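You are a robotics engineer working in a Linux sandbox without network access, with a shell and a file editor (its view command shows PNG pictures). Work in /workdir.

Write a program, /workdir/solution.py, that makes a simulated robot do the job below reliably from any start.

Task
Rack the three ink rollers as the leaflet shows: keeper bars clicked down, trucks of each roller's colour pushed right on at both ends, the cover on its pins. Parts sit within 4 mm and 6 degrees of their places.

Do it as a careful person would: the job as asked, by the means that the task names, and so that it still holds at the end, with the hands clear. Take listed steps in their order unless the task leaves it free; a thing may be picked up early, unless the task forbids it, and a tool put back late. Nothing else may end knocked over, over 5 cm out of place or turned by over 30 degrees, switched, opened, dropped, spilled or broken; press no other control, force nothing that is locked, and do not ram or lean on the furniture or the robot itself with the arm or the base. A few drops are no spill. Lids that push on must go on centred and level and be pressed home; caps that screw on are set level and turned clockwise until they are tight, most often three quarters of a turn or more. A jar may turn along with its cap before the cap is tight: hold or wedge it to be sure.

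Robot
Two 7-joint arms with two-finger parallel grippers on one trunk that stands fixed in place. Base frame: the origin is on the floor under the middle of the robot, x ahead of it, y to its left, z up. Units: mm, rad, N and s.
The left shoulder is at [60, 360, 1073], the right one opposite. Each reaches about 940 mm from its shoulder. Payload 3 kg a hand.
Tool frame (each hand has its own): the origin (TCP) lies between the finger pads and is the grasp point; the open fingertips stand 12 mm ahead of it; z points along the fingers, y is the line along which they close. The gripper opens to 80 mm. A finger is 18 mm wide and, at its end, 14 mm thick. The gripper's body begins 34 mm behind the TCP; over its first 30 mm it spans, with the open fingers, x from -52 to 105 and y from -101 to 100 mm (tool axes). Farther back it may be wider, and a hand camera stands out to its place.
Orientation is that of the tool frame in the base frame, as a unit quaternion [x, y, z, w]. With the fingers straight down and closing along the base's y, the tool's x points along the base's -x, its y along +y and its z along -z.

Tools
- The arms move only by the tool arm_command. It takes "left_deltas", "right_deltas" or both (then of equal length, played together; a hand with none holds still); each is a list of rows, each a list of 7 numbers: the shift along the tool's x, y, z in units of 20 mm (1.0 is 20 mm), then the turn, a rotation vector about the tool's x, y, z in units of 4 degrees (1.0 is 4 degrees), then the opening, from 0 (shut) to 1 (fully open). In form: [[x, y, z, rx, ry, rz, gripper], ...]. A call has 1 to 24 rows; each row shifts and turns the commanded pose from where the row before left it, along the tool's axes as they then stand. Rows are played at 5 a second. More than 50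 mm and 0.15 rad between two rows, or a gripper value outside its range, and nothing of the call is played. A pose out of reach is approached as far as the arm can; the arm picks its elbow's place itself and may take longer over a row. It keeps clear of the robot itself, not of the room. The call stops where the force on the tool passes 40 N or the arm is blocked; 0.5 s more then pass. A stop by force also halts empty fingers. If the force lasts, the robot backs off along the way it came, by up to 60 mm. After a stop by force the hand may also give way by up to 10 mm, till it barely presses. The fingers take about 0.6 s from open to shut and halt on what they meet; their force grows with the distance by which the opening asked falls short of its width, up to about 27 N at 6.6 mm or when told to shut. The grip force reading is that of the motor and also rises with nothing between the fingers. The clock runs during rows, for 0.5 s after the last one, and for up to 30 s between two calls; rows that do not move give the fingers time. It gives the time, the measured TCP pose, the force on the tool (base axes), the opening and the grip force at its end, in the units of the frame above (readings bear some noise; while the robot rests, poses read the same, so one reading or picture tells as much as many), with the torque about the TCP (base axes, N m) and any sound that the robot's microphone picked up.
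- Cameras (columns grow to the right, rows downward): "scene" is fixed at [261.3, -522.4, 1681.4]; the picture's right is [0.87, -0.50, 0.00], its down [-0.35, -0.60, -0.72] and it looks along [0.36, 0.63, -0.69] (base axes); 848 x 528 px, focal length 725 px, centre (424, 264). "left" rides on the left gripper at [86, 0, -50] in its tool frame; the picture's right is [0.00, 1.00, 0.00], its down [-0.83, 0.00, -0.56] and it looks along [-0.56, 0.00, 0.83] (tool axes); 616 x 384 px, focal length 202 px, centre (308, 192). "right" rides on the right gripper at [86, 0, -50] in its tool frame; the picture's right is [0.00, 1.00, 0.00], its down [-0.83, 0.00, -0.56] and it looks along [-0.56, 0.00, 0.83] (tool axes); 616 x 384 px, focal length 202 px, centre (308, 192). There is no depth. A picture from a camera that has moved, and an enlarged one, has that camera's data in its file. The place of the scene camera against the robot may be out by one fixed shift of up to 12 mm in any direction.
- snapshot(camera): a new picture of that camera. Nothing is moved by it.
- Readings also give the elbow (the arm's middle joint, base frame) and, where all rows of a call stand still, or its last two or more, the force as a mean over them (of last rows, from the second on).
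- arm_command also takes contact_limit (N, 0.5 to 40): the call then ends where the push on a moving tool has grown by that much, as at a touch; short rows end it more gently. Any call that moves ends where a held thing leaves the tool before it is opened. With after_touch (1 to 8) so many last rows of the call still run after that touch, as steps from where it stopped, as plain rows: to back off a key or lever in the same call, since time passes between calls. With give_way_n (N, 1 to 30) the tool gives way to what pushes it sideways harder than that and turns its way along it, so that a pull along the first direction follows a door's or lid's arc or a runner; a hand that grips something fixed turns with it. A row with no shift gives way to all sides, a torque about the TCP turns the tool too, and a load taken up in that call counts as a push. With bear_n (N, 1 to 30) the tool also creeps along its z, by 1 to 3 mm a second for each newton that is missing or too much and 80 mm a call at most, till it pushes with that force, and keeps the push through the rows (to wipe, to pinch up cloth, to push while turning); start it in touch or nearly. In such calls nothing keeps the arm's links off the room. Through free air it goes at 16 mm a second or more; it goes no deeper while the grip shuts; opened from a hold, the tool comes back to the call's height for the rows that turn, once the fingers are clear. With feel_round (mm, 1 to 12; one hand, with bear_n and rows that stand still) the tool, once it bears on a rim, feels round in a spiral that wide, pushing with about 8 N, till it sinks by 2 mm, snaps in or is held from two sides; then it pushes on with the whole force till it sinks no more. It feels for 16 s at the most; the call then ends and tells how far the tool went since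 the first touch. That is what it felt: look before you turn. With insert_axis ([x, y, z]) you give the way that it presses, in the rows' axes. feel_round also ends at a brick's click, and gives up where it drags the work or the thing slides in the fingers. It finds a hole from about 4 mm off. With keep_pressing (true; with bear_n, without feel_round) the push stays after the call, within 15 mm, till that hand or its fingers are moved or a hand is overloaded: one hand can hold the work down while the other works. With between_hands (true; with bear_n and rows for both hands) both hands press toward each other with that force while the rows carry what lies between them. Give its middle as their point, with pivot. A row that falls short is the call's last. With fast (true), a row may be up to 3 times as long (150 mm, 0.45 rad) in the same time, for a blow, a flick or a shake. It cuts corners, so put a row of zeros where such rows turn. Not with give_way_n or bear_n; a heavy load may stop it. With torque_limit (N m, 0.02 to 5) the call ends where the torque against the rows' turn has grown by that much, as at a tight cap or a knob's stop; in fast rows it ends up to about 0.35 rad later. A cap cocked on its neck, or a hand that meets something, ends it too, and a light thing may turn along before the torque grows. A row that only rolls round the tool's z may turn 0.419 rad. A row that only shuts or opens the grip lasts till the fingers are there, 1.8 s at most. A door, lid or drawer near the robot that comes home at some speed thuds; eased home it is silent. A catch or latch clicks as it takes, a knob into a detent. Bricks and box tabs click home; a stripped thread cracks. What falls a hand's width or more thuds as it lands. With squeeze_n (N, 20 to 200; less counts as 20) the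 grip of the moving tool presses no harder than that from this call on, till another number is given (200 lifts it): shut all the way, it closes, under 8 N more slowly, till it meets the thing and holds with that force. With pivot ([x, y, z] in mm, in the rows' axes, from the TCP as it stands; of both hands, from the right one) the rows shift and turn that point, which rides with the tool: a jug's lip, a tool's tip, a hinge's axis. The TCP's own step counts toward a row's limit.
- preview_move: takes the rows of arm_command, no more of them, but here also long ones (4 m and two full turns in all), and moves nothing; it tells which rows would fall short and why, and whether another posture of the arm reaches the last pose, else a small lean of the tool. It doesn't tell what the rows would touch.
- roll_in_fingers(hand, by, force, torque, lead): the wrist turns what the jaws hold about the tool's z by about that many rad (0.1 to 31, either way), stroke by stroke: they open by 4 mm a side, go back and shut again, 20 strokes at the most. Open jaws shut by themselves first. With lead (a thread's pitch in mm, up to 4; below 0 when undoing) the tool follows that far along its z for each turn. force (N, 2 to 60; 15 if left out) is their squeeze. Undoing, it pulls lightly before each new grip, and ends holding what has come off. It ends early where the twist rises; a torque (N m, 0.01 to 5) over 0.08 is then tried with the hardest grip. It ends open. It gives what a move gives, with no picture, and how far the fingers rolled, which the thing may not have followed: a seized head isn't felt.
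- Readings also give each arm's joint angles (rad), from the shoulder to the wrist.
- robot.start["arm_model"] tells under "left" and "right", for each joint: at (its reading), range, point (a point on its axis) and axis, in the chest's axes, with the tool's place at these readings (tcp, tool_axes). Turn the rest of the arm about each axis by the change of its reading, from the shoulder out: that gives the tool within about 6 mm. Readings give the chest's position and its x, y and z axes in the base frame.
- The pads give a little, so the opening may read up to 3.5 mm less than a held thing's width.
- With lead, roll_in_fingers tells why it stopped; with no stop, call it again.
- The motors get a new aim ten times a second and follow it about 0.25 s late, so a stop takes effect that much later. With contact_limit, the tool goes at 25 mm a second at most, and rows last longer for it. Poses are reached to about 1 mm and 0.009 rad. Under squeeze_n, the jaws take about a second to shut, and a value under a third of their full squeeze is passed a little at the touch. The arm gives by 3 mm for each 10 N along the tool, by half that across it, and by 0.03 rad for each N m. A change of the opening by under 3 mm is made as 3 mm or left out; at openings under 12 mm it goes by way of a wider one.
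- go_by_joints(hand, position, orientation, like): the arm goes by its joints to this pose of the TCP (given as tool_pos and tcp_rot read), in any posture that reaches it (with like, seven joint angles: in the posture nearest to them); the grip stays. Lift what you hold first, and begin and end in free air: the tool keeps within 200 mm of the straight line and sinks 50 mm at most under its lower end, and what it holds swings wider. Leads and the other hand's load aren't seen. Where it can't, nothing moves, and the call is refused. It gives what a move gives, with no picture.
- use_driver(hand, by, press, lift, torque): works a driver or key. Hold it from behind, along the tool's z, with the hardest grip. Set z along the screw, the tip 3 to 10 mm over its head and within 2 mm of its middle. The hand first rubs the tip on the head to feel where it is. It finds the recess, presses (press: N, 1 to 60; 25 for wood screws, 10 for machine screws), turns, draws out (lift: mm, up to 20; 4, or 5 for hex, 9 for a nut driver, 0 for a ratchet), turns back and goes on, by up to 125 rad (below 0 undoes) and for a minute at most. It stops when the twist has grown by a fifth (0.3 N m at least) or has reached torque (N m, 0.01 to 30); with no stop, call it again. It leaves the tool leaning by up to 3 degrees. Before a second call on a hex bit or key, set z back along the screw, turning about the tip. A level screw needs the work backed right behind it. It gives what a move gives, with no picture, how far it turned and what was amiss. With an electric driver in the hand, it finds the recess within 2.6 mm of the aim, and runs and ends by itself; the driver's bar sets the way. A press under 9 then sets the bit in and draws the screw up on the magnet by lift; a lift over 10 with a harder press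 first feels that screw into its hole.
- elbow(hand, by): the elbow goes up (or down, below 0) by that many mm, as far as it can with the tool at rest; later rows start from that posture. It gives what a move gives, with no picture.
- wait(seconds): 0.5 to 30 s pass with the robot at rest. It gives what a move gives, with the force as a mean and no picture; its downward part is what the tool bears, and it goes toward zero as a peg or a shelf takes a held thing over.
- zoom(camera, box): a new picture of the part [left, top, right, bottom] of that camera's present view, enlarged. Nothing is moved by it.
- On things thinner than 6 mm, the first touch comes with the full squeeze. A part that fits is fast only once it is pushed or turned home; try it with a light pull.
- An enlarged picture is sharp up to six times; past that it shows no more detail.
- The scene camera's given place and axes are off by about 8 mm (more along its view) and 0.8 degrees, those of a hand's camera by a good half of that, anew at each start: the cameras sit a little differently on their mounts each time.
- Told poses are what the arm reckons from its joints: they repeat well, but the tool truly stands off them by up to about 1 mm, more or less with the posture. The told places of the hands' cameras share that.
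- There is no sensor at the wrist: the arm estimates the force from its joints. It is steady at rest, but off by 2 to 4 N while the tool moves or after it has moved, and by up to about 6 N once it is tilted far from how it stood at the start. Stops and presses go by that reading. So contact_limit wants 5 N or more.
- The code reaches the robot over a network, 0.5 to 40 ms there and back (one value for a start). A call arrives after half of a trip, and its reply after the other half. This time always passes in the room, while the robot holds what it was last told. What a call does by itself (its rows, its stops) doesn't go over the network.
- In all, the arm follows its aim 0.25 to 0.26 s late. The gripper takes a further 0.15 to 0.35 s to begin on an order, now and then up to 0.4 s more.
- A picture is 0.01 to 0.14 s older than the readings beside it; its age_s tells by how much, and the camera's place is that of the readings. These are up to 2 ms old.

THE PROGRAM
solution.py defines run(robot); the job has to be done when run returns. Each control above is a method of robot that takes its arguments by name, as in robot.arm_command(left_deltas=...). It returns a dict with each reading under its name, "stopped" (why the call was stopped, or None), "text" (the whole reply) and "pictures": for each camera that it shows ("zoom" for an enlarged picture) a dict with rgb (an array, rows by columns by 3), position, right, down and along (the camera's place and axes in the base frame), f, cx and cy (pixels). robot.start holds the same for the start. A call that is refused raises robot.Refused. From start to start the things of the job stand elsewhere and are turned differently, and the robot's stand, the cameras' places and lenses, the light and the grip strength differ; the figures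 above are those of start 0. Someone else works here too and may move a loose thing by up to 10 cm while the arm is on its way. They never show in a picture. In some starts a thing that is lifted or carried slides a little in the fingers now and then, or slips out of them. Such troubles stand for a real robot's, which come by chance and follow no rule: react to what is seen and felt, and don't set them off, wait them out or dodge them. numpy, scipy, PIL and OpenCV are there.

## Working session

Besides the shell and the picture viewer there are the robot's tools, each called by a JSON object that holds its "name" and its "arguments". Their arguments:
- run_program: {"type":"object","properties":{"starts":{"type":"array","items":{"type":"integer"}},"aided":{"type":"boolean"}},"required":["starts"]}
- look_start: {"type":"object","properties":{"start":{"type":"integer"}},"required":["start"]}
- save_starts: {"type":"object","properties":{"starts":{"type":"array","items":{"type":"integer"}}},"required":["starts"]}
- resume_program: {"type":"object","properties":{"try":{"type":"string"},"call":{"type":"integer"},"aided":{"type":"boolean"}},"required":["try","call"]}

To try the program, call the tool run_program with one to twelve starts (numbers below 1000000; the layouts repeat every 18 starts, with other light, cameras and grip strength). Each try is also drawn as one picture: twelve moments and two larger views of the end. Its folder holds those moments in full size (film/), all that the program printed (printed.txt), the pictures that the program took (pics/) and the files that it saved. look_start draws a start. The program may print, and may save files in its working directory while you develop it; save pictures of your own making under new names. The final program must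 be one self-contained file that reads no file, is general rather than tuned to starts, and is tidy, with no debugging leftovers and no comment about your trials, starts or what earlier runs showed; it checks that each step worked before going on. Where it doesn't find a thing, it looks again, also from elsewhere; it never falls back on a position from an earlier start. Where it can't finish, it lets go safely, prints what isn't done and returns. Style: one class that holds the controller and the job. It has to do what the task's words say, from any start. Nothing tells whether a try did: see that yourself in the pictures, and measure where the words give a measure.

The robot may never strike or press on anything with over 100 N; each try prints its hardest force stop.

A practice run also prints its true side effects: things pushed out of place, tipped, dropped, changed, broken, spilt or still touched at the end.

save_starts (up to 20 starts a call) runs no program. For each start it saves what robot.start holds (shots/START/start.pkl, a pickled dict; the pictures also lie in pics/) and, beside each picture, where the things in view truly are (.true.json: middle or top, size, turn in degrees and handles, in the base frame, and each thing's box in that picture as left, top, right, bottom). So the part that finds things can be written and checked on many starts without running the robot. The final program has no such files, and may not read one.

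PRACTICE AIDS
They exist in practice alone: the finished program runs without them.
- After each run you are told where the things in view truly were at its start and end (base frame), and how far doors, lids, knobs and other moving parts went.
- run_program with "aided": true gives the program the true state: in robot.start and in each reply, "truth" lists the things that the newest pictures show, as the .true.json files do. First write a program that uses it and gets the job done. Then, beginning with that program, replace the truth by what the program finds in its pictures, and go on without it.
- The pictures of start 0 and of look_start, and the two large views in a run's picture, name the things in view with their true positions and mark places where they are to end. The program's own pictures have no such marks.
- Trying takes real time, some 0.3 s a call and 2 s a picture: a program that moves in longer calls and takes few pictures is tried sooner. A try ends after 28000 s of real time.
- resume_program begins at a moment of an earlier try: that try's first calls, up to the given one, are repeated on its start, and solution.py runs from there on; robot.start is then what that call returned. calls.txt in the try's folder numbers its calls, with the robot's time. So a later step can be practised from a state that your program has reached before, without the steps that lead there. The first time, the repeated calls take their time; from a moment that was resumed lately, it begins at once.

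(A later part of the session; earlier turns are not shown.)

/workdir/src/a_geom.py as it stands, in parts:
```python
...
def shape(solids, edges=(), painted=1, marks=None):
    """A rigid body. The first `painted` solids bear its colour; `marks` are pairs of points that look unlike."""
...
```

{"name": "run_program", "arguments": {"starts": [19,18], "aided": true}}

```text
start 19: the program ran to its end; ended at 606 s after 396 calls; force stops 0; side effects: none; picture: runs/016_start19/film.png
truly, at the start (base frame, mm): black ink roller middle [647.0, 484.0, 773.0], turned 0.0 degrees; black roller truck middle [726.0, 33.0, 766.0], turned 26.0 degrees; black roller truck middle [774.0, -65.0, 766.0], turned -90.0 degrees; red ink roller middle [647.0, 424.0, 773.0], turned 0.0 degrees; red roller truck middle [721.0, -65.0, 766.0], turned -90.0 degrees; red roller truck middle [774.0, -115.0, 766.0], turned -90.0 degrees; blue ink roller middle [647.0, 544.0, 773.0], turned 0.0 degrees; blue roller truck middle [721.0, -115.0, 766.0], turned -90.0 degrees; blue roller truck middle [775.0, 30.0, 766.0], turned 31.0 degrees; dust cover middle [592.0, -70.0, 774.0], turned -90.0 degrees; keeper bar middle [732.0, 210.0, 762.0], turned 0.0 degrees; keeper bar middle [777.0, 210.0, 762.0], turned 0.0 degrees; roller rack middle [602.0, 210.0, 789.0], turned -90.0 degrees
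truly, at the end (base frame, mm): black ink roller middle [546.0, 211.0, 808.0], turned -90.0 degrees; black roller truck middle [545.0, 112.0, 807.0], turned 89.0 degrees; black roller truck middle [546.0, 310.0, 807.0], turned 90.0 degrees; red ink roller middle [602.0, 211.0, 808.0], turned -90.0 degrees; red roller truck middle [602.0, 311.0, 807.0], turned -90.0 degrees; red roller truck middle [601.0, 112.0, 807.0], turned -90.0 degrees; blue ink roller middle [658.0, 212.0, 808.0], turned -90.0 degrees; blue roller truck middle [659.0, 113.0, 807.0], turned -90.0 degrees; blue roller truck middle [658.0, 311.0, 807.0], turned -90.0 degrees; dust cover middle [602.0, 209.0, 844.0], turned -90.0 degrees; keeper bar middle [602.0, 294.0, 829.0], turned -90.0 degrees; keeper bar middle [602.0, 127.0, 829.0], turned -90.0 degrees; roller rack middle [602.0, 210.0, 789.0], turned -90.0 degrees
Trying again: the truck isn't where it was.
The rollers are racked and covered.
time 606 cpu 27

start 18: the program ran to its end; ended at 853 s after 542 calls; force stops 0; side effects: none; picture: runs/016_start18/film.png
truly, at the start (base frame, mm): black ink roller middle [697.0, 484.0, 773.0], turned 0.0 degrees; black roller truck middle [771.0, -15.0, 766.0], turned -90.0 degrees; black roller truck middle [824.0, -65.0, 766.0], turned -90.0 degrees; red ink roller middle [697.0, 424.0, 773.0], turned 0.0 degrees; red roller truck middle [771.0, -65.0, 766.0], turned -90.0 degrees; red roller truck middle [824.0, -115.0, 766.0], turned -90.0 degrees; blue ink roller middle [697.0, 544.0, 773.0], turned 0.0 degrees; blue roller truck middle [771.0, -115.0, 766.0], turned -90.0 degrees; blue roller truck middle [833.0, 62.0, 766.0], turned 25.0 degrees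; dust cover middle [642.0, -70.0, 774.0], turned -90.0 degrees; keeper bar middle [782.0, 210.0, 762.0], turned 0.0 degrees; keeper bar middle [821.0, 246.0, 759.0], turned 71.0 degrees; roller rack middle [652.0, 210.0, 789.0], turned -90.0 degrees; roller board middle [697.0, 210.0, 757.0], turned -90.0 degrees
truly, at the end (base frame, mm): black ink roller middle [596.0, 211.0, 808.0], turned -90.0 degrees; black roller truck middle [596.0, 112.0, 807.0], turned -90.0 degrees; black roller truck middle [596.0, 311.0, 807.0], turned -90.0 degrees; red ink roller middle [652.0, 211.0, 808.0], turned -90.0 degrees; red roller truck middle [651.0, 311.0, 807.0], turned 90.0 degrees; red roller truck middle [653.0, 112.0, 807.0], turned -90.0 degrees; blue ink roller middle [708.0, 210.0, 808.0], turned 90.0 degrees; blue roller truck middle [708.0, 308.0, 807.0], turned 90.0 degrees; blue roller truck middle [834.0, 59.0, 766.0], turned 25.0 degrees; dust cover middle [642.0, -70.0, 774.0], turned -90.0 degrees; keeper bar middle [652.0, 293.0, 829.0], turned -90.0 degrees; keeper bar middle [652.0, 126.0, 829.0], turned 90.0 degrees; roller rack middle [652.0, 210.0, 789.0], turned -90.0 degrees
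Trying again: the bar slipped out of the fingers.
Trying again: there is no clear way to take the truck.
Trying again: the fingers didn't get hold of the bar.
Trying again: the bar isn't where it was.
Trying again: the bar slipped out of the fingers.
Trying again: the truck isn't where it was.
Trying again: the truck isn't where it was.
Trying again: there is no clear way to take the truck.
Trying again: there is no clear way to take the truck.
Trying again: there is no clear way to take the truck.
Trying again: there is no clear way to take the truck.
Trying again: there is no clear way to take the truck.
Trying again: there is no clear way to take the truck.
Trying again: there is no clear way to take the truck.
Trying again: there is no clear way to take the truck.
Trying again: there is no clear way to take the truck.
Trying again: there is no clear way to take the truck.
Trying again: there is no clear way to take the truck.
Trying again: there is no clear way to take the truck.
Not done: the right blue truck, the cover.
time 853 cpu 48
```

```bash
cd /workdir/runs/016_start19; grep -v "plan\|pinched" log.txt | sed -n '28,120p' | cut -c1-170
```

```text
[208s cpu10] offset 19 0.78 [ 0.1  0.4 -0.4  0.  -0.3 -0.1] err[-0.3 -0.9 -1.2]
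[214s cpu11] see 20 brass bar [174.5  -1.1  -0.4] err[-0.1 -0.7 -0.1];
[231s cpu11] rack 21 0.87 moved 1.4 err[-0.9 -0.9  0. ]
[231s cpu11] held 22 0.90 [ 1.3 -0.1  0.4  0.  -0.8  0.1] err[-0.6 -0.9 -0.6]
[246s cpu11]    ! None snap
[247s cpu11] drive the right keeper bar True [0.4 0.2 0.3] [-9.1, 5.5, 23.8]
[251s cpu11] offset 23 0.89 [-0.2  0.3 -0.1 -0.3  0.3 -0.1] err[-0.3 -1.2 -1. ]
[260s cpu13] see 24 black truck [ 172.3 -274.    14.1] err[ 0.5  0.8 -0.1];
[278s cpu13] held 25 0.92 [-0.2 -0.  -0.6 -0.  -0.4  0.2] err[ 0.1  0.3 -0. ]
[279s cpu13]    ! stopped in row 8 (right hand): the force on the tool changed by as much as was asked; the commanded pose now lies on the row's line, as far along as the
[284s cpu13] put down
[294s cpu14] see 26 black truck [-211.4 -139.7    1.9] err[ 0.2 -0.4 -0.5];
[310s cpu14] rack 27 0.93 moved 2.0 err[ 0.6 -0.7  1.4]
[310s cpu14] held 28 0.96 [-0.6  0.1 -0.2  0.   1.4  0.3] err[ 0.5 -0.6  0.1]
[319s cpu14] drive the left black truck True [0.6 0.4 0.2] [-2.6, 4.4, -3.6]
[322s cpu14] offset 29 0.91 [ 0.3  0.2 -1.3 -0.3 -0.  -0.5] err[-0.4 -1.1  0.6]
[328s cpu15] see 30 red truck [ 118.  -275.2   13.2] err[ 0.2 -0.6  0.3];
[345s cpu16] rack 31 0.63 moved 0.9 err[ 1.3 -0.8  2. ]
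[345s cpu16] held 32 0.99 [0.8 0.1 0.6 0.  0.4 0.2] err[0.1 0.  0.3]
[355s cpu16] drive the left red truck True [0.9 0.7 0.3] [-0.3, 7.4, -3.2]
[359s cpu16] offset 33 0.82 [ 0.6  1.6 -1.2 -0.9 -0.  -1. ] err[ 0.4 -0.7  1.2]
[366s cpu17] see 34 blue truck [ 170.1 -184.5   12.7] err[ 0.2 -0.8  0.4];
[386s cpu17] rack 35 0.85 moved 1.2 err[ 0.1 -1.3  2. ]
[386s cpu17] held 36 0.97 [-0.4  0.  -0.   0.   0.9  0. ] err[ 0.5 -0.7  0.3]
[395s cpu17] drive the left blue truck True [0.7 1.  0.5] [-1.0, 7.3, -3.3]
[399s cpu17] offset 37 0.91 [ 0.3  2.1 -1.1 -0.9 -0.  -0.7] err[ 0.2 -0.5  1.3]
[409s cpu18] see 38 black truck [ 124.2 -177.6   11.8] err[-0.2  0.4 -0.4];
[427s cpu18] held 39 0.88 [ 0.1 -0.  -0.5  0.   0.   0. ] err[-0.7 -0.3  0.1]
[428s cpu18]    ! stopped in row 9 (right hand): the force on the tool changed by as much as was asked; the commanded pose now lies on the row's line, as far along as the
[434s cpu18] put down
[439s cpu18] see 40
[439s cpu18] lose black truck [392.3  76.9 753.4]
[439s cpu18] RAISE advance the truck isn't where it was
[450s cpu19] see 41 black truck [-209.7 -132.2   -0.5] err[ 0.8 -1.  -0.9];
[458s cpu20] see 42 black truck [-210.  -131.4   -0.1] err[ 0.5 -0.1 -0.4];
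[474s cpu20] rack 43 0.69 moved 1.0 err[-0.7 -0.9  1.7]
[474s cpu20] held 44 0.93 [ 0.4 -0.  -0.5 -0.   1.  -0. ] err[-0.7 -0.1  0.3]
[484s cpu20] drive the right black truck True [ 0.   0.8 -0.3] [-2.2, -8.7, -1.1]
[488s cpu20] offset 45 0.86 [-0.3  0.  -1.6 -0.8  0.  -0.2] err[ 0.3 -0.3  0.7]
[493s cpu21] see 46 red truck [ 174.  -323.4   13. ] err[0.5 0.3 0.4];
[507s cpu21] rack 47 0.82 moved 1.1 err[-0.3 -0.1  1.1]
[507s cpu21] held 48 1.00 [0.1 0.  0.3 0.  1.2 0.5] err[ 0.  -0.  -0.5]
[518s cpu21] drive the right red truck True [-0.6  0.3 -0.5] [-0.4, -4.6, -0.3]
[522s cpu21] offset 49 0.93 [ 0.2 -0.4 -1.1  0.4  0.   0. ] err[0.2 0.9 0.5]
[527s cpu22] see 50 blue truck [ 120.4 -324.5   13.5] err[0.3 0.2 0.2];
[543s cpu22] rack 51 0.83 moved 0.3 err[-0.2  0.2  1.3]
[543s cpu22] held 52 1.00 [-0.1  0.  -0.2  0.   0.8  0.5] err[-0.4 -0.   0.2]
[555s cpu22] drive the right blue truck True [ 0.6 -0.3 -0.4] [0.4, -7.6, -0.4]
[559s cpu22] offset 53 0.90 [-0.3  0.4 -0.9 -0.8  0.   0.5] err[-0.5 -0.5  0.9]
[569s cpu26] see 54 black cover [ -11.4 -280.4    8.5] err[-0.5 -0.2  1.2];
[587s cpu26] rack 55 0.78 moved 1.8 err[ 0.  -1.3  0.3]
[587s cpu27] held 56 0.74 [ 0.6  0.2 -0.2  0.3 -0.1 -0. ] err[-0.2 -0.5  2.2]
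[596s cpu27]    ! stopped in row 9 (left hand): the force on the tool changed by as much as was asked; the commanded pose now lies on the row's line, as far along as the 
[598s cpu27] drive the cover True [0.1 0.1 1.8] [-0.4, 0.8, 0.6]
[602s cpu27] offset 57 0.75 [ 0.5 -0.6  1.7 -0.3  0.4  0. ] err[ 0.6 -0.8  1.5]
```

```bash
cd /workdir/runs/016_start18; sed -n '5,60p' log.txt | cut -c1-200
```

```text
[38s cpu3] see 1 black cover [  -9.8 -279.7   10.1] err[ 0.6 -0.5  1.3]; black truck [ 118.9 -225.4   15.1] err[ 0.4 -1.4  0.2]; black truck [ 172.  -275.1   14.8] err[ 0.4 -1.2 -0.1]; red truck [ 119
[47s cpu3] see 2 brass bar [129.9   1.3   0.4] err[0.6 0.3 0. ]; brass bar [158.1  37.    7.3] err[ 0.5  0.3 -0.5];
[50s cpu4] see 3 black roller [ 44.5 275.3  21.2] err[ 0.6  0.4 -0.7]; red roller [ 44.2 215.4  21.5] err[ 0.3  0.5 -0.4]; blue roller [ 44.3 335.2  21.2] err[ 0.5  0.3 -0.7];
[50s cpu6] plan blue truck left stage cost 37.2 g5 [826.   58.4 771.2] yaw 25 tilt 19 [434.3  80.  759.8] yaw -0 tilt 16
[57s cpu7] see 4 blue truck [ 180.5 -146.9   15.1] err[ 0.1 -0.   0.2];
[57s cpu7] plan black truck right stage cost 25.4 g1 [770.8 -21.3 770.5] yaw 91 tilt 8 [437.2  80.  758.6] yaw -0 tilt 0
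[66s cpu8] see 5 black truck [ 119.3 -225.2   14.1] err[ 0.8 -1.2 -0.8];
[66s cpu8] plan black truck right stage cost 23.5 g1 [771.2 -21.  769.7] yaw 90 tilt 8 [437.2  80.  758.6] yaw -0 tilt 0
[80s cpu8] pinched 26.7
[89s cpu8] held 6 0.97 [ 0.1 -0.  -0.7  0.   0.5  0.2] err[ 0.5 -0.8 -0.2]
[96s cpu8] put down
[98s cpu10] plan brass bar left stage cost 107.0 g11 [831.9 246.6 766. ] yaw 2 tilt 0 [464.2 529.9 754.6] yaw -0 tilt 0
[108s cpu11] see 7 brass bar [157.6  36.8   7.3] err[-0.1  0.1 -0.5];
[108s cpu11] plan brass bar left stage cost 105.3 g11 [831.3 246.4 766.1] yaw 2 tilt 1 [464.2 529.9 754.6] yaw -0 tilt 0
[119s cpu11] pinched 5.1
[121s cpu11]    ! stopped in row 24 (left hand): the held thing left the tool; the commanded pose is now the measured one thud
[126s cpu11] lose brass bar [443.2 529.8 784.4]
[126s cpu11] RAISE put_down the bar slipped out of the fingers
[128s cpu13] plan black truck right stage cost 35.2 g0 [823.2 -66.  770.2] yaw -1 tilt 16 [442.3 169.9 758.6] yaw 90 tilt 0
[136s cpu13] see 8 black truck [ 169.9 -274.6   15.3] err[-1.6 -0.7  0.4];
[136s cpu14] plan black truck right stage cost 34.6 g0 [821.1 -65.7 770.8] yaw -0 tilt 16 [442.3 169.9 758.6] yaw 90 tilt 0
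[145s cpu14] pinched 14.1
[153s cpu14] held 9 0.98 [-2.4  0.   1.5 -0.2  0.  -0.2] err[ 0.4 -0.5 -1.1]
[155s cpu14]    ! stopped in row 9 (right hand): the force on the tool changed by as much as was asked; the commanded pose now lies on the row's line, as far along as the tool got None
[160s cpu14] put down
[163s cpu16] lose blue truck [833.1  62.  766.2]
[163s cpu16] RAISE choose there is no clear way to take the truck
[169s cpu19] plan black roller left final cost 1.6 g0 [697.6 484.4 772.3] yaw -0 tilt 0 [596.8 209.2 807.1] yaw -90 tilt 0
[176s cpu19] see 10 black roller [ 43.9 275.4  21.1] err[ 0.   0.5 -0.8];
[176s cpu19] plan black roller left final cost 0.5 g0 [697.  484.5 772.2] yaw -0 tilt 0 [596.8 209.2 807.1] yaw -90 tilt 0
[185s cpu19] pinched 27.3
[191s cpu19] rack 11 0.90 moved 1.6 err[0.4 0.3 0.6]
[191s cpu19] held 12 0.74 [ 0.4  0.2  0.3 -0.  -1.   0.3] err[ 0.2 -0.2  0.4]
[201s cpu19] drive the black roller True [-0.   0.1  0.3] [0.0, -2.3, 4.9]
[204s cpu19] offset 13 0.71 [-0.1  0.5 -0.9 -0.5  0.   0.2] err[ 0.3 -0.1 -0.8]
[206s cpu19] plan red roller left final cost 4.5 g0 [697.3 424.5 772.6] yaw -0 tilt 0 [652.4 210.3 808.1] yaw -90 tilt 8
[210s cpu20] see 14 red roller [ 44.4 214.5  20.7] err[ 0.2  0.7 -0.2];
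[210s cpu20] plan red roller left final cost 2.3 g0 [697.2 424.7 772.8] yaw -0 tilt 0 [652.4 210.3 808.1] yaw -90 tilt 8
[222s cpu20] pinched 27.3
[229s cpu20] rack 15 0.91 moved 0.4 err[0.4 0.1 0.3]
[229s cpu20] held 16 0.71 [-0.2  0.  -1.2 -0.  -2.   0.3] err[ 0.3 -0.3  0.6]
[240s cpu20] drive the red roller True [-0.1  0.3  1. ] [-2.2, -1.4, 6.5]
[244s cpu20] offset 17 0.78 [-0.8  0.5 -0.2 -0.3  0.   0.1] err[ 0.6  0.6 -0.4]
[245s cpu20] plan blue roller left final cost 4.8 g0 [697.5 544.3 772.3] yaw -180 tilt 0 [708.4 210.  807.8] yaw -90 tilt 8
[250s cpu20] lose black truck [441.4 170.5 753.2]
[250s cpu20] see 18 blue roller [ 43.7 334.5  20.8] err[-0.1  0.5 -0.4];
[250s cpu20] plan blue roller left final cost 2.3 g0 [696.9 544.5 772.6] yaw -180 tilt 0 [708.4 210.  807.8] yaw -90 tilt 8
[263s cpu20] pinched 27.3
[270s cpu20] rack 19 0.91 moved 0.2 err[0.4 0.3 0.4]
[270s cpu20] held 20 0.76 [ 0.4 -0.  -1.3 -0.  -1.8  0.1] err[0.1 0.  1.3]
[285s cpu20] drive the blue roller True [0.2 0.5 1.6] [-0.7, -1.4, 6.8]
[289s cpu21] offset 21 0.82 [-0.3  0.3 -0.7 -0.4 -0.  -0.2] err[ 0.   0.5 -0.8]
[290s cpu21] plan brass bar left final cost 2.1 g0 [782.5 210.3 775.5] yaw -180 tilt 0 [652.6 293.8 841.9] yaw 90 tilt 0
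[295s cpu21] see 22 brass bar [129.7  -0.   -0.5] err[ 0.1  0.  -0. ];
[295s cpu21] plan brass bar left final cost 0.2 g0 [782.1 210.  775.5] yaw -180 tilt 0 [652.6 293.8 841.9] yaw 90 tilt 0
[304s cpu21] pinched 5.1
```

View /workdir/runs/016_start19/film.png

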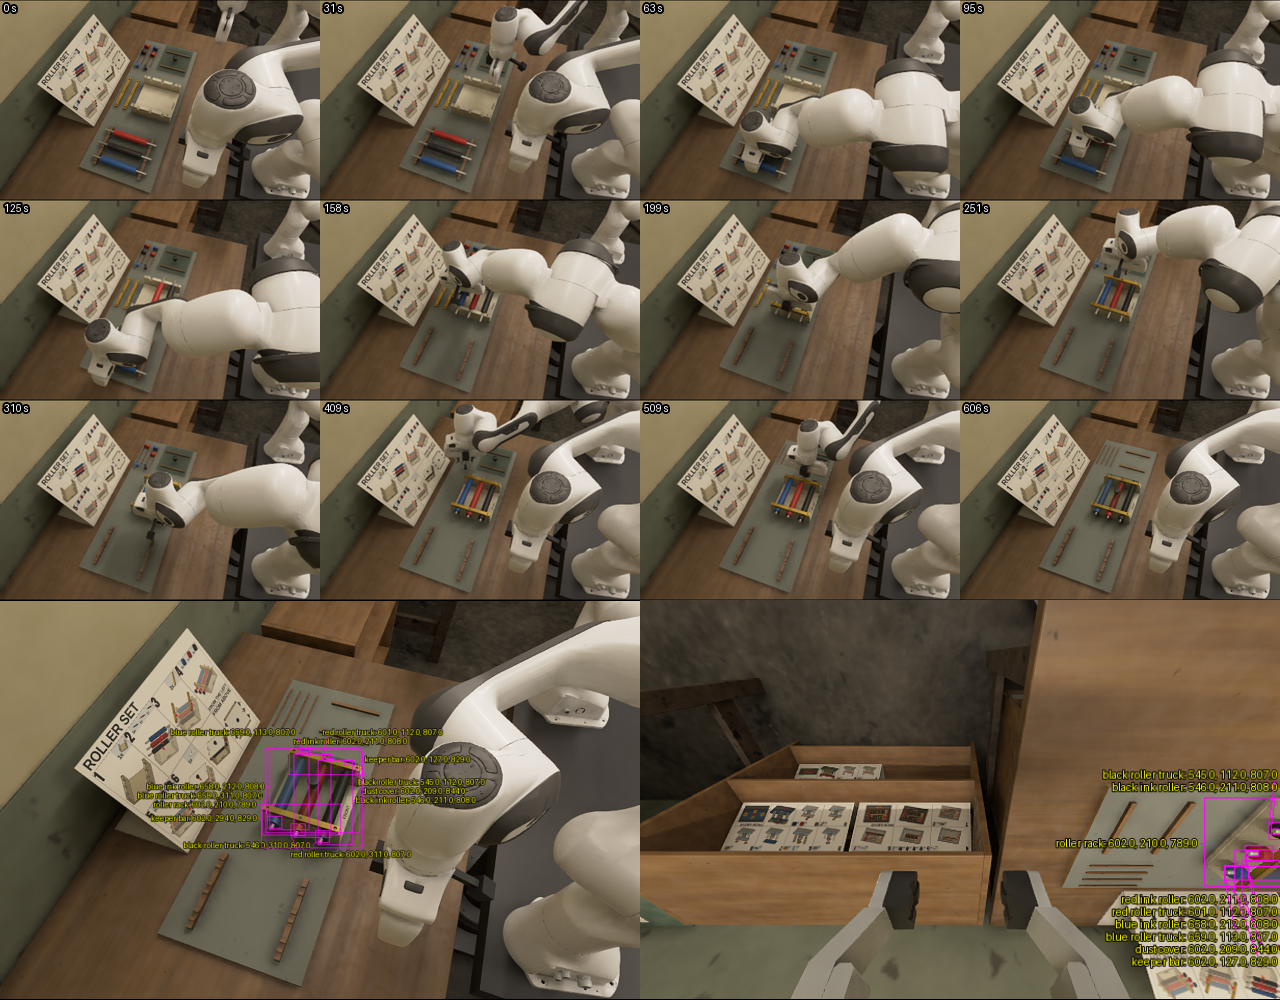

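```bash
cd /workdir; grep -n "RAISE\|lose\|!\|bar" runs/016_start18/log.txt | sed -n '14,60p' | cut -c1-170; python3 - <<'E'
import glob,cv2,numpy as np
F=['runs/016_start19/o040*','runs/016_start19/o041*','runs/016_start19/o035*','runs/016_start18/o007*','runs/016_start18/o018*','runs/016_start19/o056*']
ims=[cv2.imread(glob.glob(f)[0]) for f in F]
ims=[np.pad(i[:384,:616],((0,max(0,384-i.shape[0])),(0,max(0,616-i.shape[1])),(0,0))) for i in ims]
cv2.imwrite('tmp/a.png',np.vstack([np.hstack(ims[:3]),np.hstack(ims[3:])]))
E
tail -45 runs/016_start19/calls.txt | cut -c1-120
```

```text
59:[295s cpu21] plan brass bar left final cost 0.2 g0 [782.1 210.  775.5] yaw -180 tilt 0 [652.6 293.8 841.9] yaw 90 tilt 0
63:[333s cpu21]    ! None snap
64:[334s cpu21] drive the left keeper bar True [ 0.4  0.5 -0.5] [-8.8, 0.7, 24.9]
68:[351s cpu23] see 28 brass bar [-237.7  318.7   -5.2] err[ 0.7  0.6 -0.5];
69:[351s cpu23] plan brass bar left stage cost 45.7 g8 [392.3 531.6 753.8] yaw -5 tilt 10 [436.2 530.  767.2] yaw -0 tilt 45
70:[355s cpu24] see 29 brass bar [-237.6  318.4   -5.1] err[ 0.9  0.2 -0.6];
71:[355s cpu24] plan brass bar left stage cost 45.1 g8 [392.4 531.2 753.8] yaw -4 tilt 10 [436.2 530.  767.2] yaw -0 tilt 45
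72:[367s cpu24] RAISE pinch the fingers didn't get hold of the bar
73:[368s cpu24] plan brass bar left stage cost 45.1 g8 [392.4 531.2 753.8] yaw -4 tilt 10 [436.2 530.  767.2] yaw -0 tilt 45
74:[370s cpu24] see 30 brass bar [-164.1  321.    -5. ] err[ 1.3  0.1 -0.4];
75:[370s cpu24] lose brass bar [415.3 529.4 746.5]
76:[370s cpu24] RAISE advance the bar isn't where it was
77:[372s cpu24] plan brass bar left stage cost 45.2 g8 [465.9 532.4 754. ] yaw -2 tilt 10 [436.2 530.  767.2] yaw -0 tilt 45
78:[374s cpu25] see 31 brass bar [-164.4  321.2   -5.1] err[ 1.   0.3 -0.5];
79:[374s cpu25] plan brass bar left stage cost 44.9 g8 [465.5 532.7 753.9] yaw -2 tilt 10 [436.2 530.  767.2] yaw -0 tilt 45
82:[393s cpu25]    ! stopped in row 9 (left hand): the force on the tool changed by as much as was asked; the commanded pose now lies on the row's line, as far along as t
84:[400s cpu25] plan brass bar left final cost 12.3 g2 [430.1 529.2 764.4] yaw 0 tilt 29 [651.4 125.9 842.7] yaw -90 tilt 6
85:[404s cpu26] see 33 brass bar [-207.8  318.6  -11.9] err[0.  0.5 0.3];
86:[404s cpu26] plan brass bar left final cost 0.8 g0 [445.  529.5 763.8] yaw 0 tilt 0 [651.4 126.7 841.8] yaw -90 tilt 0
87:[407s cpu27] see 34 brass bar [-207.9  318.3  -12.1] err[-0.1  0.2  0.1];
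88:[407s cpu27] plan brass bar left final cost 0.3 g0 [444.8 529.2 763.6] yaw -0 tilt 0 [651.4 126.7 841.8] yaw -90 tilt 0
90:[417s cpu27]    ! stopped in row 5 (left hand): the held thing left the tool; the commanded pose is now the measured one None
91:[418s cpu27] lose brass bar [444.6 529.8 760.7]
92:[418s cpu27] RAISE advance the bar slipped out of the fingers
93:[422s cpu27] see 35 brass bar [-206.8  318.7  -12.4] err[ 1.   0.6 -0.2];
94:[422s cpu27] plan brass bar left final cost 0.8 g0 [445.9 529.6 763.3] yaw -0 tilt 0 [651.4 126.7 841.8] yaw -90 tilt 0
95:[425s cpu28] see 36 brass bar [-207.2  318.5  -11.7] err[0.6 0.4 0.4];
96:[425s cpu28] plan brass bar left final cost 0.3 g0 [445.6 529.3 763.9] yaw -0 tilt 0 [651.4 126.7 841.8] yaw -90 tilt 0
97:[432s cpu28]    ! stopped in row 4 (left hand): the force on the tool changed by as much as was asked; the commanded pose now lies on the row's line, as far along as t
101:[459s cpu28]    ! None snap
102:[461s cpu28] drive the right keeper bar True [-0.1 -0.7 -2.2] [-7.1, 2.2, 21.3]
106:[471s cpu29] lose black truck [440.8  80.2 753.6]
107:[471s cpu29] RAISE advance the truck isn't where it was
110:[475s cpu29] lose black truck [441.5 173.7 753.6]
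111:[475s cpu29] RAISE advance the truck isn't where it was
167:[762s cpu38] lose blue truck [834.3  59.8 766.2]
168:[762s cpu38] RAISE choose there is no clear way to take the truck
172:[769s cpu39] lose blue truck [834.4  59.7 766.3]
173:[769s cpu39] RAISE choose there is no clear way to take the truck
177:[777s cpu40] lose blue truck [834.3  59.5 766.2]
178:[777s cpu40] RAISE choose there is no clear way to take the truck
182:[785s cpu41] lose blue truck [834.2  59.5 766. ]
183:[785s cpu41] RAISE choose there is no clear way to take the truck
187:[792s cpu42] lose blue truck [834.2  59.7 766.2]
188:[792s cpu42] RAISE choose there is no clear way to take the truck
192:[800s cpu43] lose blue truck [834.1  59.5 766.3]
193:[800s cpu43] RAISE choose there is no clear way to take the truck
352 539.8 s arm_command
353 543.1 s arm_command
354 543.1 s zoom
355 543.2 s zoom
356 544.2 s arm_command
357 545.5 s arm_command
358 546.4 s arm_command
359 547.4 s arm_command
360 548.3 s arm_command
361 549.2 s arm_command
362 551.4 s arm_command
363 553.1 s arm_command
364 555.0 s arm_command
365 557.0 s arm_command
366 558.7 s arm_command
367 558.7 s zoom
368 560.4 s arm_command
369 564.6 s arm_command
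370 569.1 s arm_command
371 569.1 s zoom
372 573.5 s preview_move
373 575.0 s arm_command
374 576.1 s arm_command
375 577.0 s arm_command
376 578.0 s arm_command
377 580.7 s arm_command
378 582.2 s arm_command
379 583.8 s arm_command
380 587.3 s arm_command
381 587.3 s zoom
382 587.4 s zoom
383 588.4 s arm_command
384 589.7 s arm_command
385 590.6 s arm_command
386 591.6 s arm_command
387 592.5 s arm_command
388 593.4 s arm_command
389 595.2 s arm_command
390 595.9 s arm_command
391 598.1 s arm_command
392 600.1 s arm_command
393 601.8 s arm_command
394 601.8 s zoom
395 605.5 s arm_command
396 606.5 s arm_command
```

View /workdir/tmp/a.png

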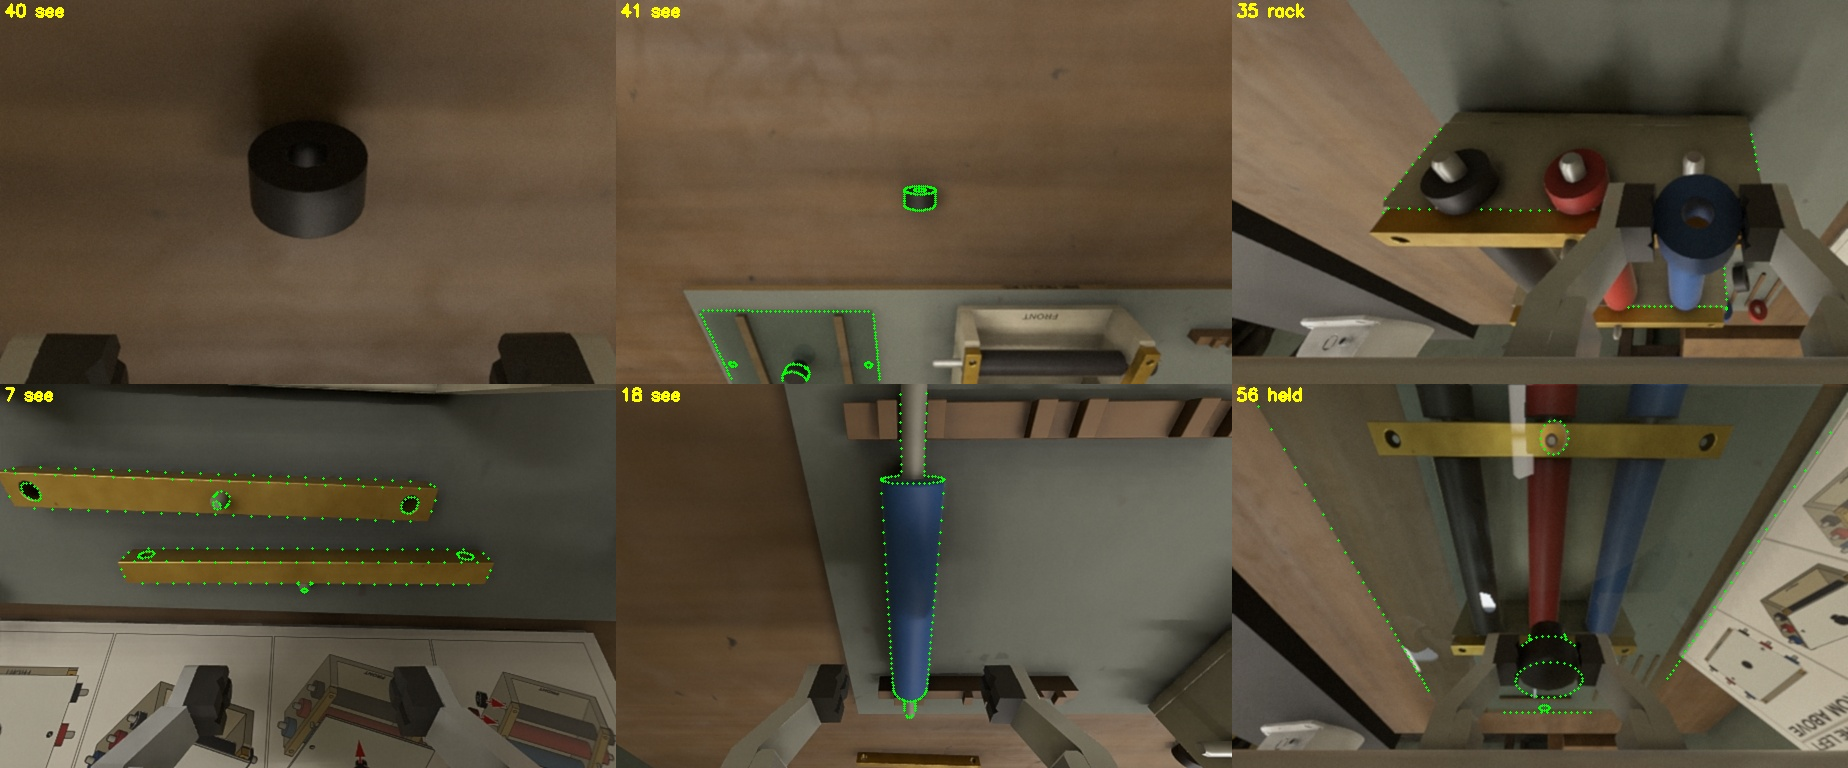

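```bash
cd /workdir && wc -l src/*.py && cat mk.sh && cat src/a_geom.py
```

```text
  266 src/a_geom.py
  249 src/b_see.py
  505 src/c_class.py
  343 src/d_job.py
 1363 total
#!/bin/bash
cd /workdir; cat src/*.py > solution.py
[ "$1" = dev ] && cat dev/hooks.py >> solution.py
python3 -c "import ast;ast.parse(open('solution.py').read())"; wc -l solution.py
"""Rack three ink rollers as the leaflet shows, with two arms and their hand cameras.

Poses are 4 x 4 matrices in the base frame. Lengths are in mm, angles in degrees.
Things are found by colour, measured by fitting their edges, and taken with a grasp
that is clear and in reach both where they lie and where they are to go.
"""
from functools import lru_cache
from itertools import product
from types import SimpleNamespace as Record

import cv2
import numpy as np
from numpy.linalg import inv, norm
from scipy.ndimage import maximum_filter1d
from scipy.spatial.transform import Rotation


# ---------------------------------------------------------------- poses

def shift(x=0.0, y=0.0, z=0.0):
    pose = np.eye(4)
    pose[:3, 3] = x, y, z
    return pose


def turn(x=0.0, y=0.0, z=0.0):
    pose = np.eye(4)
    pose[:3, :3] = Rotation.from_rotvec(np.radians([x, y, z])).as_matrix()
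    return pose


def carry(pose, points):
    return np.asarray(points, float) @ pose[:3, :3].T + pose[:3, 3]


def rotation_of(pose):
    return np.degrees(Rotation.from_matrix(pose[:3, :3]).as_rotvec())


def distance(a, b):
    return norm(a[:3, 3] - b[:3, 3])


def angle(a, b):
    return np.degrees(np.arccos(np.clip(np.dot(a, b) / norm(a) / norm(b), -1, 1)))


def blend(start, end, share):
    pose = start @ turn(*share * rotation_of(inv(start) @ end))
    pose[:3, 3] = (1 - share) * start[:3, 3] + share * end[:3, 3]
    return pose


def nudged(pose, change):
    """The pose shifted by the first three numbers, and turned about its own origin by the last three."""
    moved = turn(*change[3:]) @ pose
    moved[:3, 3] = pose[:3, 3] + change[:3]
    return moved


def doubt(spread, axes=np.eye(4)):
    """How far a pose may be off along and about the axes of another, as six independent nudges."""
    return np.kron(np.eye(2), axes[:3, :3]) * spread


UP = np.array([0.0, 0.0, 1.0])
DOWN = turn(y=180)  # fingers down, camera on the robot's side
FLIP = turn(z=180)


# ---------------------------------------------------------------- shapes

def block(low, high):
    """A box, as (centre, half sizes, mask of the round axes)."""
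    return np.add(high, low) / 2, np.abs(np.subtract(high, low)) / 2, np.zeros(3)


def rod(axis, centre, radius, length):
    along = np.eye(3)[axis]
    return np.array(centre, float), along * length / 2 + (1 - along) * radius, 1 - along


def line(start, end, step=6.0):
    """Samples of a straight edge, as rows of point and direction."""
    span = np.subtract(end, start, dtype=float)
    count = max(2, int(norm(span) / step))
    points = start + np.linspace(0, 1, count + 2)[1:-1, None] * span
    return np.hstack([points, np.tile(span / norm(span), (count, 1))])


def ring(axis, centre, radius, count=24):
    first, second = np.delete(np.eye(3), axis, 0)
    phase = np.linspace(0, 2 * np.pi, count, endpoint=False)[:, None]
    return np.hstack([centre + radius * (first * np.cos(phase) + second * np.sin(phase)),
                      second * np.cos(phase) - first * np.sin(phase)])


def corners(solid):
    centre, half, round_axes = solid
    if round_axes.any():
        axis = round_axes.argmin()
        return np.vstack([ring(axis, centre + side * half * (1 - round_axes), half[axis - 1])[:, :3]
                          for side in (-1, 1)])
    return centre + half * np.array(list(product((-1, 1), repeat=3)))


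def frame(solid, step):
    points = corners(solid)
    return [line(points[i], points[i | bit], step) for i in range(8) for bit in (1, 2, 4) if not i & bit]


def skin(solid, step):
    """Points that cover the surface of a solid's box."""
    centre, half, _ = solid
    grid = np.array(list(product(*(np.linspace(-1, 1, int(2 * h / step) + 2) for h in half))))
    return centre + half * grid[np.abs(grid).max(1) == 1]


def shape(solids, edges=(), painted=1, marks=None):
    """A rigid body. The first `painted` solids bear its colour; `marks` are pairs of points that look unlike."""
    centres, halves, rounds = map(np.array, zip(*solids))
    points = np.vstack([corners(solid) for solid in solids])
    return Record(solids=solids, centres=centres, halves=halves, rounds=rounds, points=points, marks=marks,
                  radii=np.where(rounds.any(1), (halves * rounds).max(1), 1e4), low=points.min(0), high=points.max(0),
                  edges=np.vstack([np.zeros((0, 6)), *edges]), painted=[corners(s) for s in solids[:painted]])


def outline(body, eye):
    """All edges of a body, with the contours that its rods show to this eye."""
    edges = [body.edges]
    for centre, half, round_axes in body.solids:
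        if round_axes.any():
            along, radius = 1 - round_axes, (half * round_axes).max()
            away = (eye - centre) * round_axes
            if norm(away) > 2 * radius:
                lean = radius / norm(away)
                away /= norm(away)
                for side in (-1, 1):
                    middle = centre + radius * (lean * away + side * np.sqrt(1 - lean ** 2) * np.cross(along, away))
                    edges.append(line(middle - half * along, middle + half * along, np.sqrt(half @ along) / 1.5))
    return np.vstack(edges)


def hides(body, points, eye, margin):
    """Which of the points the body, grown by the margin, hides from the eye (all in its frame)."""
    start = points[:, None] - body.centres
    ray = (eye - points)[:, None] + 1e-9
    one, other = (-body.halves - margin - start) / ray, (body.halves + margin - start) / ray
    enter, leave = np.minimum(one, other).max(2), np.maximum(one, other).min(2)
    a = (body.rounds * ray * ray).sum(2) + 1e-12
    b = (body.rounds * ray * start).sum(2)
    room = b * b - a * ((body.rounds * start * start).sum(2) - (body.radii + margin / 2) ** 2)
    root = np.sqrt(np.maximum(room, 0))
    enter, leave = np.maximum(enter, (-b - root) / a), np.minimum(leave, (-b + root) / a)
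    return (np.maximum(enter, 0) < np.minimum(leave, 1)).any(1)


def gaps(body, points):
    """How far each of the points (in the body's frame) is outside the body."""
    offset = np.abs(points[:, None] - body.centres)
    flat = offset - body.halves
    radial = norm(offset * body.rounds, axis=2, keepdims=True) - body.radii[:, None]
    outside = np.concatenate([np.where(body.rounds > 0, -1e4, flat), radial], axis=2)
    return (norm(np.maximum(outside, 0), axis=2) + np.minimum(outside.max(2), 0)).min(1)


def pin(x, y, foot):
    """The solid and the edges of a locating pin."""
    return rod(2, (x, y, foot + 3), 3, 6), ring(2, (x, y, foot + 9), 1.5, 8)


def rack_shape():
    solids, edges, pins = [block((-92, -90.5, 0), (92, 90.5, 12))], [], []
    profile = [(-92, 12), (-92, 66)]
    for x in (-56, 0, 56):
        profile += [(x - 7.25, 66), (x - 5.25, 63), (x - 5.25, 51), (x + 5.25, 51), (x + 5.25, 63), (x + 7.25, 66)]
    profile += [(92, 66), (92, 12)]
    for side in (-1, 1):
        inner, outer = 76.5 * side, 90.5 * side
        solids.append(block((-92, inner, 0), (92, outer, 51)))
        for low, high in ((-92, -61.25), (-50.75, -5.25), (5.25, 50.75), (61.25, 92)):
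            solids += [block((low, inner, 0), (high, outer, 63)), block((low + 2, inner, 0), (high - 2, outer, 66))]
        edges += [line((a[0], y, a[1]), (b[0], y, b[1]), 5)
                  for y in (inner, outer) for a, b in zip(profile, profile[1:])]
        edges += [line((x, inner, z), (x, outer, z), 4) for x, z in profile[1:-1]]
        edges.append(line((92 * side, -76.5, 12), (92 * side, 76.5, 12), 10))
        pins += [pin(x, 83.5 * side, 66) for x in (-78, 78)]
    return shape(solids + [solid for solid, _ in pins], edges + [tip for _, tip in pins], len(solids))


def roller_shape():
    solids = [rod(1, (0, 0, 0), 13.9, 150)] + [rod(1, (0, y, 0), 4.9, 39) for y in (-94.5, 94.5)]
    return shape(solids, [ring(1, (0, side * y, 0), radius, count)
                          for side in (-1, 1) for y, radius, count in ((74.9, 13.8, 40), (118, 3.4, 12))])


def truck_shape():
    return shape([rod(1, (0, 0, 0), 13.9, 13.8)], [ring(1, (0, y, 0), radius, count)
                                                   for y in (-6.9, 6.9) for radius, count in ((13.8, 48), (5.1, 20))])


def bar_shape():
    body, (post, tip) = block((-7, -88, 0), (7, 88, 12)), pin(0, 0, 12)
    holes = [ring(2, (0, y, z), 3.5, 16) for y in (-78, 78) for z in (0, 12)]
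    on_post = np.array(list(product((0,), (-2, -1, 0, 1, 2), (15, 16.5, 18, 19.5))))
    beside = on_post + 9 * np.outer(np.sign(on_post[:, 1] + 0.5), (0, 1, 0))
    return shape([body, post], frame(body, 8) + holes + [tip, ring(2, (0, 0, 12), 3, 10)], 1, (on_post, beside))


def cover_shape():
    plate = block((-80, -95, 0), (80, 95, 3))
    rim = corners(plate)[[1, 3, 7, 5, 1]] - 1.5 * UP
    edges = [line(a, b, 5) for a, b in zip(rim, rim[1:])]
    border = np.vstack(edges)[:, :3]
    edges += [ring(2, (0, y, 3), 4, 16) for y in (-83.5, 83.5)] + [ring(2, (0, 0, z), 13.8, 32) for z in (16, 28)]
    return shape([rod(2, (0, 0, 22), 13.8, 12), rod(2, (0, 0, 9.5), 9, 13), plate], edges, 2,
                 (0.95 * border, 1.05 * border))


def board_shape():
    plate = block((-155, -390, -12), (155, 390, 0))
    rim = corners(plate)[[1, 3, 7, 5, 1]]
    rails = [block((x - 2.75, -350, 0), (x + 2.75, -200, 4)) for x in (62, 88.4, 115, 141.3)]
    rails += [block((x - 8, 184, 0), (x + 8, 364, 22)) for x in (-90, 90)]
    rails += [block((-120, y - 5, 0), (10, y + 5, 8)) for y in (-335, -225)]
    return shape([plate] + rails, [line(a, b, 12) for a, b in zip(rim, rim[1:])])


def leaflet_shape():
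    """The page, with x up along it from its lower edge and z toward the reader."""
    page = block((0, -210, -3), (300, 210, 0))
    rim = corners(page)[[1, 3, 7, 5, 1]]
    return shape([page], [line(a, b, 12) for a, b in zip(rim, rim[1:])])


SHAPES = {"rack": rack_shape(), "roller": roller_shape(), "truck": truck_shape(), "bar": bar_shape(),
          "cover": cover_shape(), "board": board_shape(), "leaflet": leaflet_shape()}


def finger_solids(gap):
    return [block((-width, side * (gap / 2 + inner), back), (width, side * (gap / 2 + outer), front))
            for side in (-1, 1)
            for width, inner, outer, back, front in ((9, 0, 14.3, -6, 10.5), (10, 7, 21, -15, -6),
                                                     (10.5, 11, 27, -34, -15))]


PALM = block((-22, -101, -112), (22, 101, -34))


def hand_shape(gap):
    """The fingers and the palm as the hand's own camera sees them."""
    edges = [((8.7, 1.5, 9.97), (8.7, 8, 9.97)), ((8.98, 9.35, 7), (8.98, 9.35, -6)),
             ((8.98, 14.28, 7), (8.98, 14.28, -6)), ((9.11, 9, -5.84), (9.11, 13.5, -5.84)),
             ((9, 7.96, -5.84), (-7, 7.96, -5.84)), ((-7.8, 1.5, -5.8), (-7.8, 7, -5.8))]
    return shape(finger_solids(gap) + [PALM],
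                 [line(*(np.add(edge, (0, gap / 2, 0)) * (1, side, 1)), 1.0) for edge in edges for side in (-1, 1)])


@lru_cache
def hand_skin(gap):
    """Points all over the hand, and the room that each of them wants."""
    fingers = np.vstack([skin(solid, 4) for solid in finger_solids(gap)])
    body = np.vstack([skin(PALM, 8), skin(block((-53, -25, -86), (-22, 25, -45)), 8),
                      skin(block((76, -15, -88), (112, 15, -50)), 8), skin(block((22, -6, -102), (76, 6, -72)), 8),
                      skin(block((-46, -46, -260), (46, 46, -112)), 23)])
    return np.vstack([fingers, body]), np.r_[np.full(len(fingers), 1.0), np.full(len(body), 4.0)]
```

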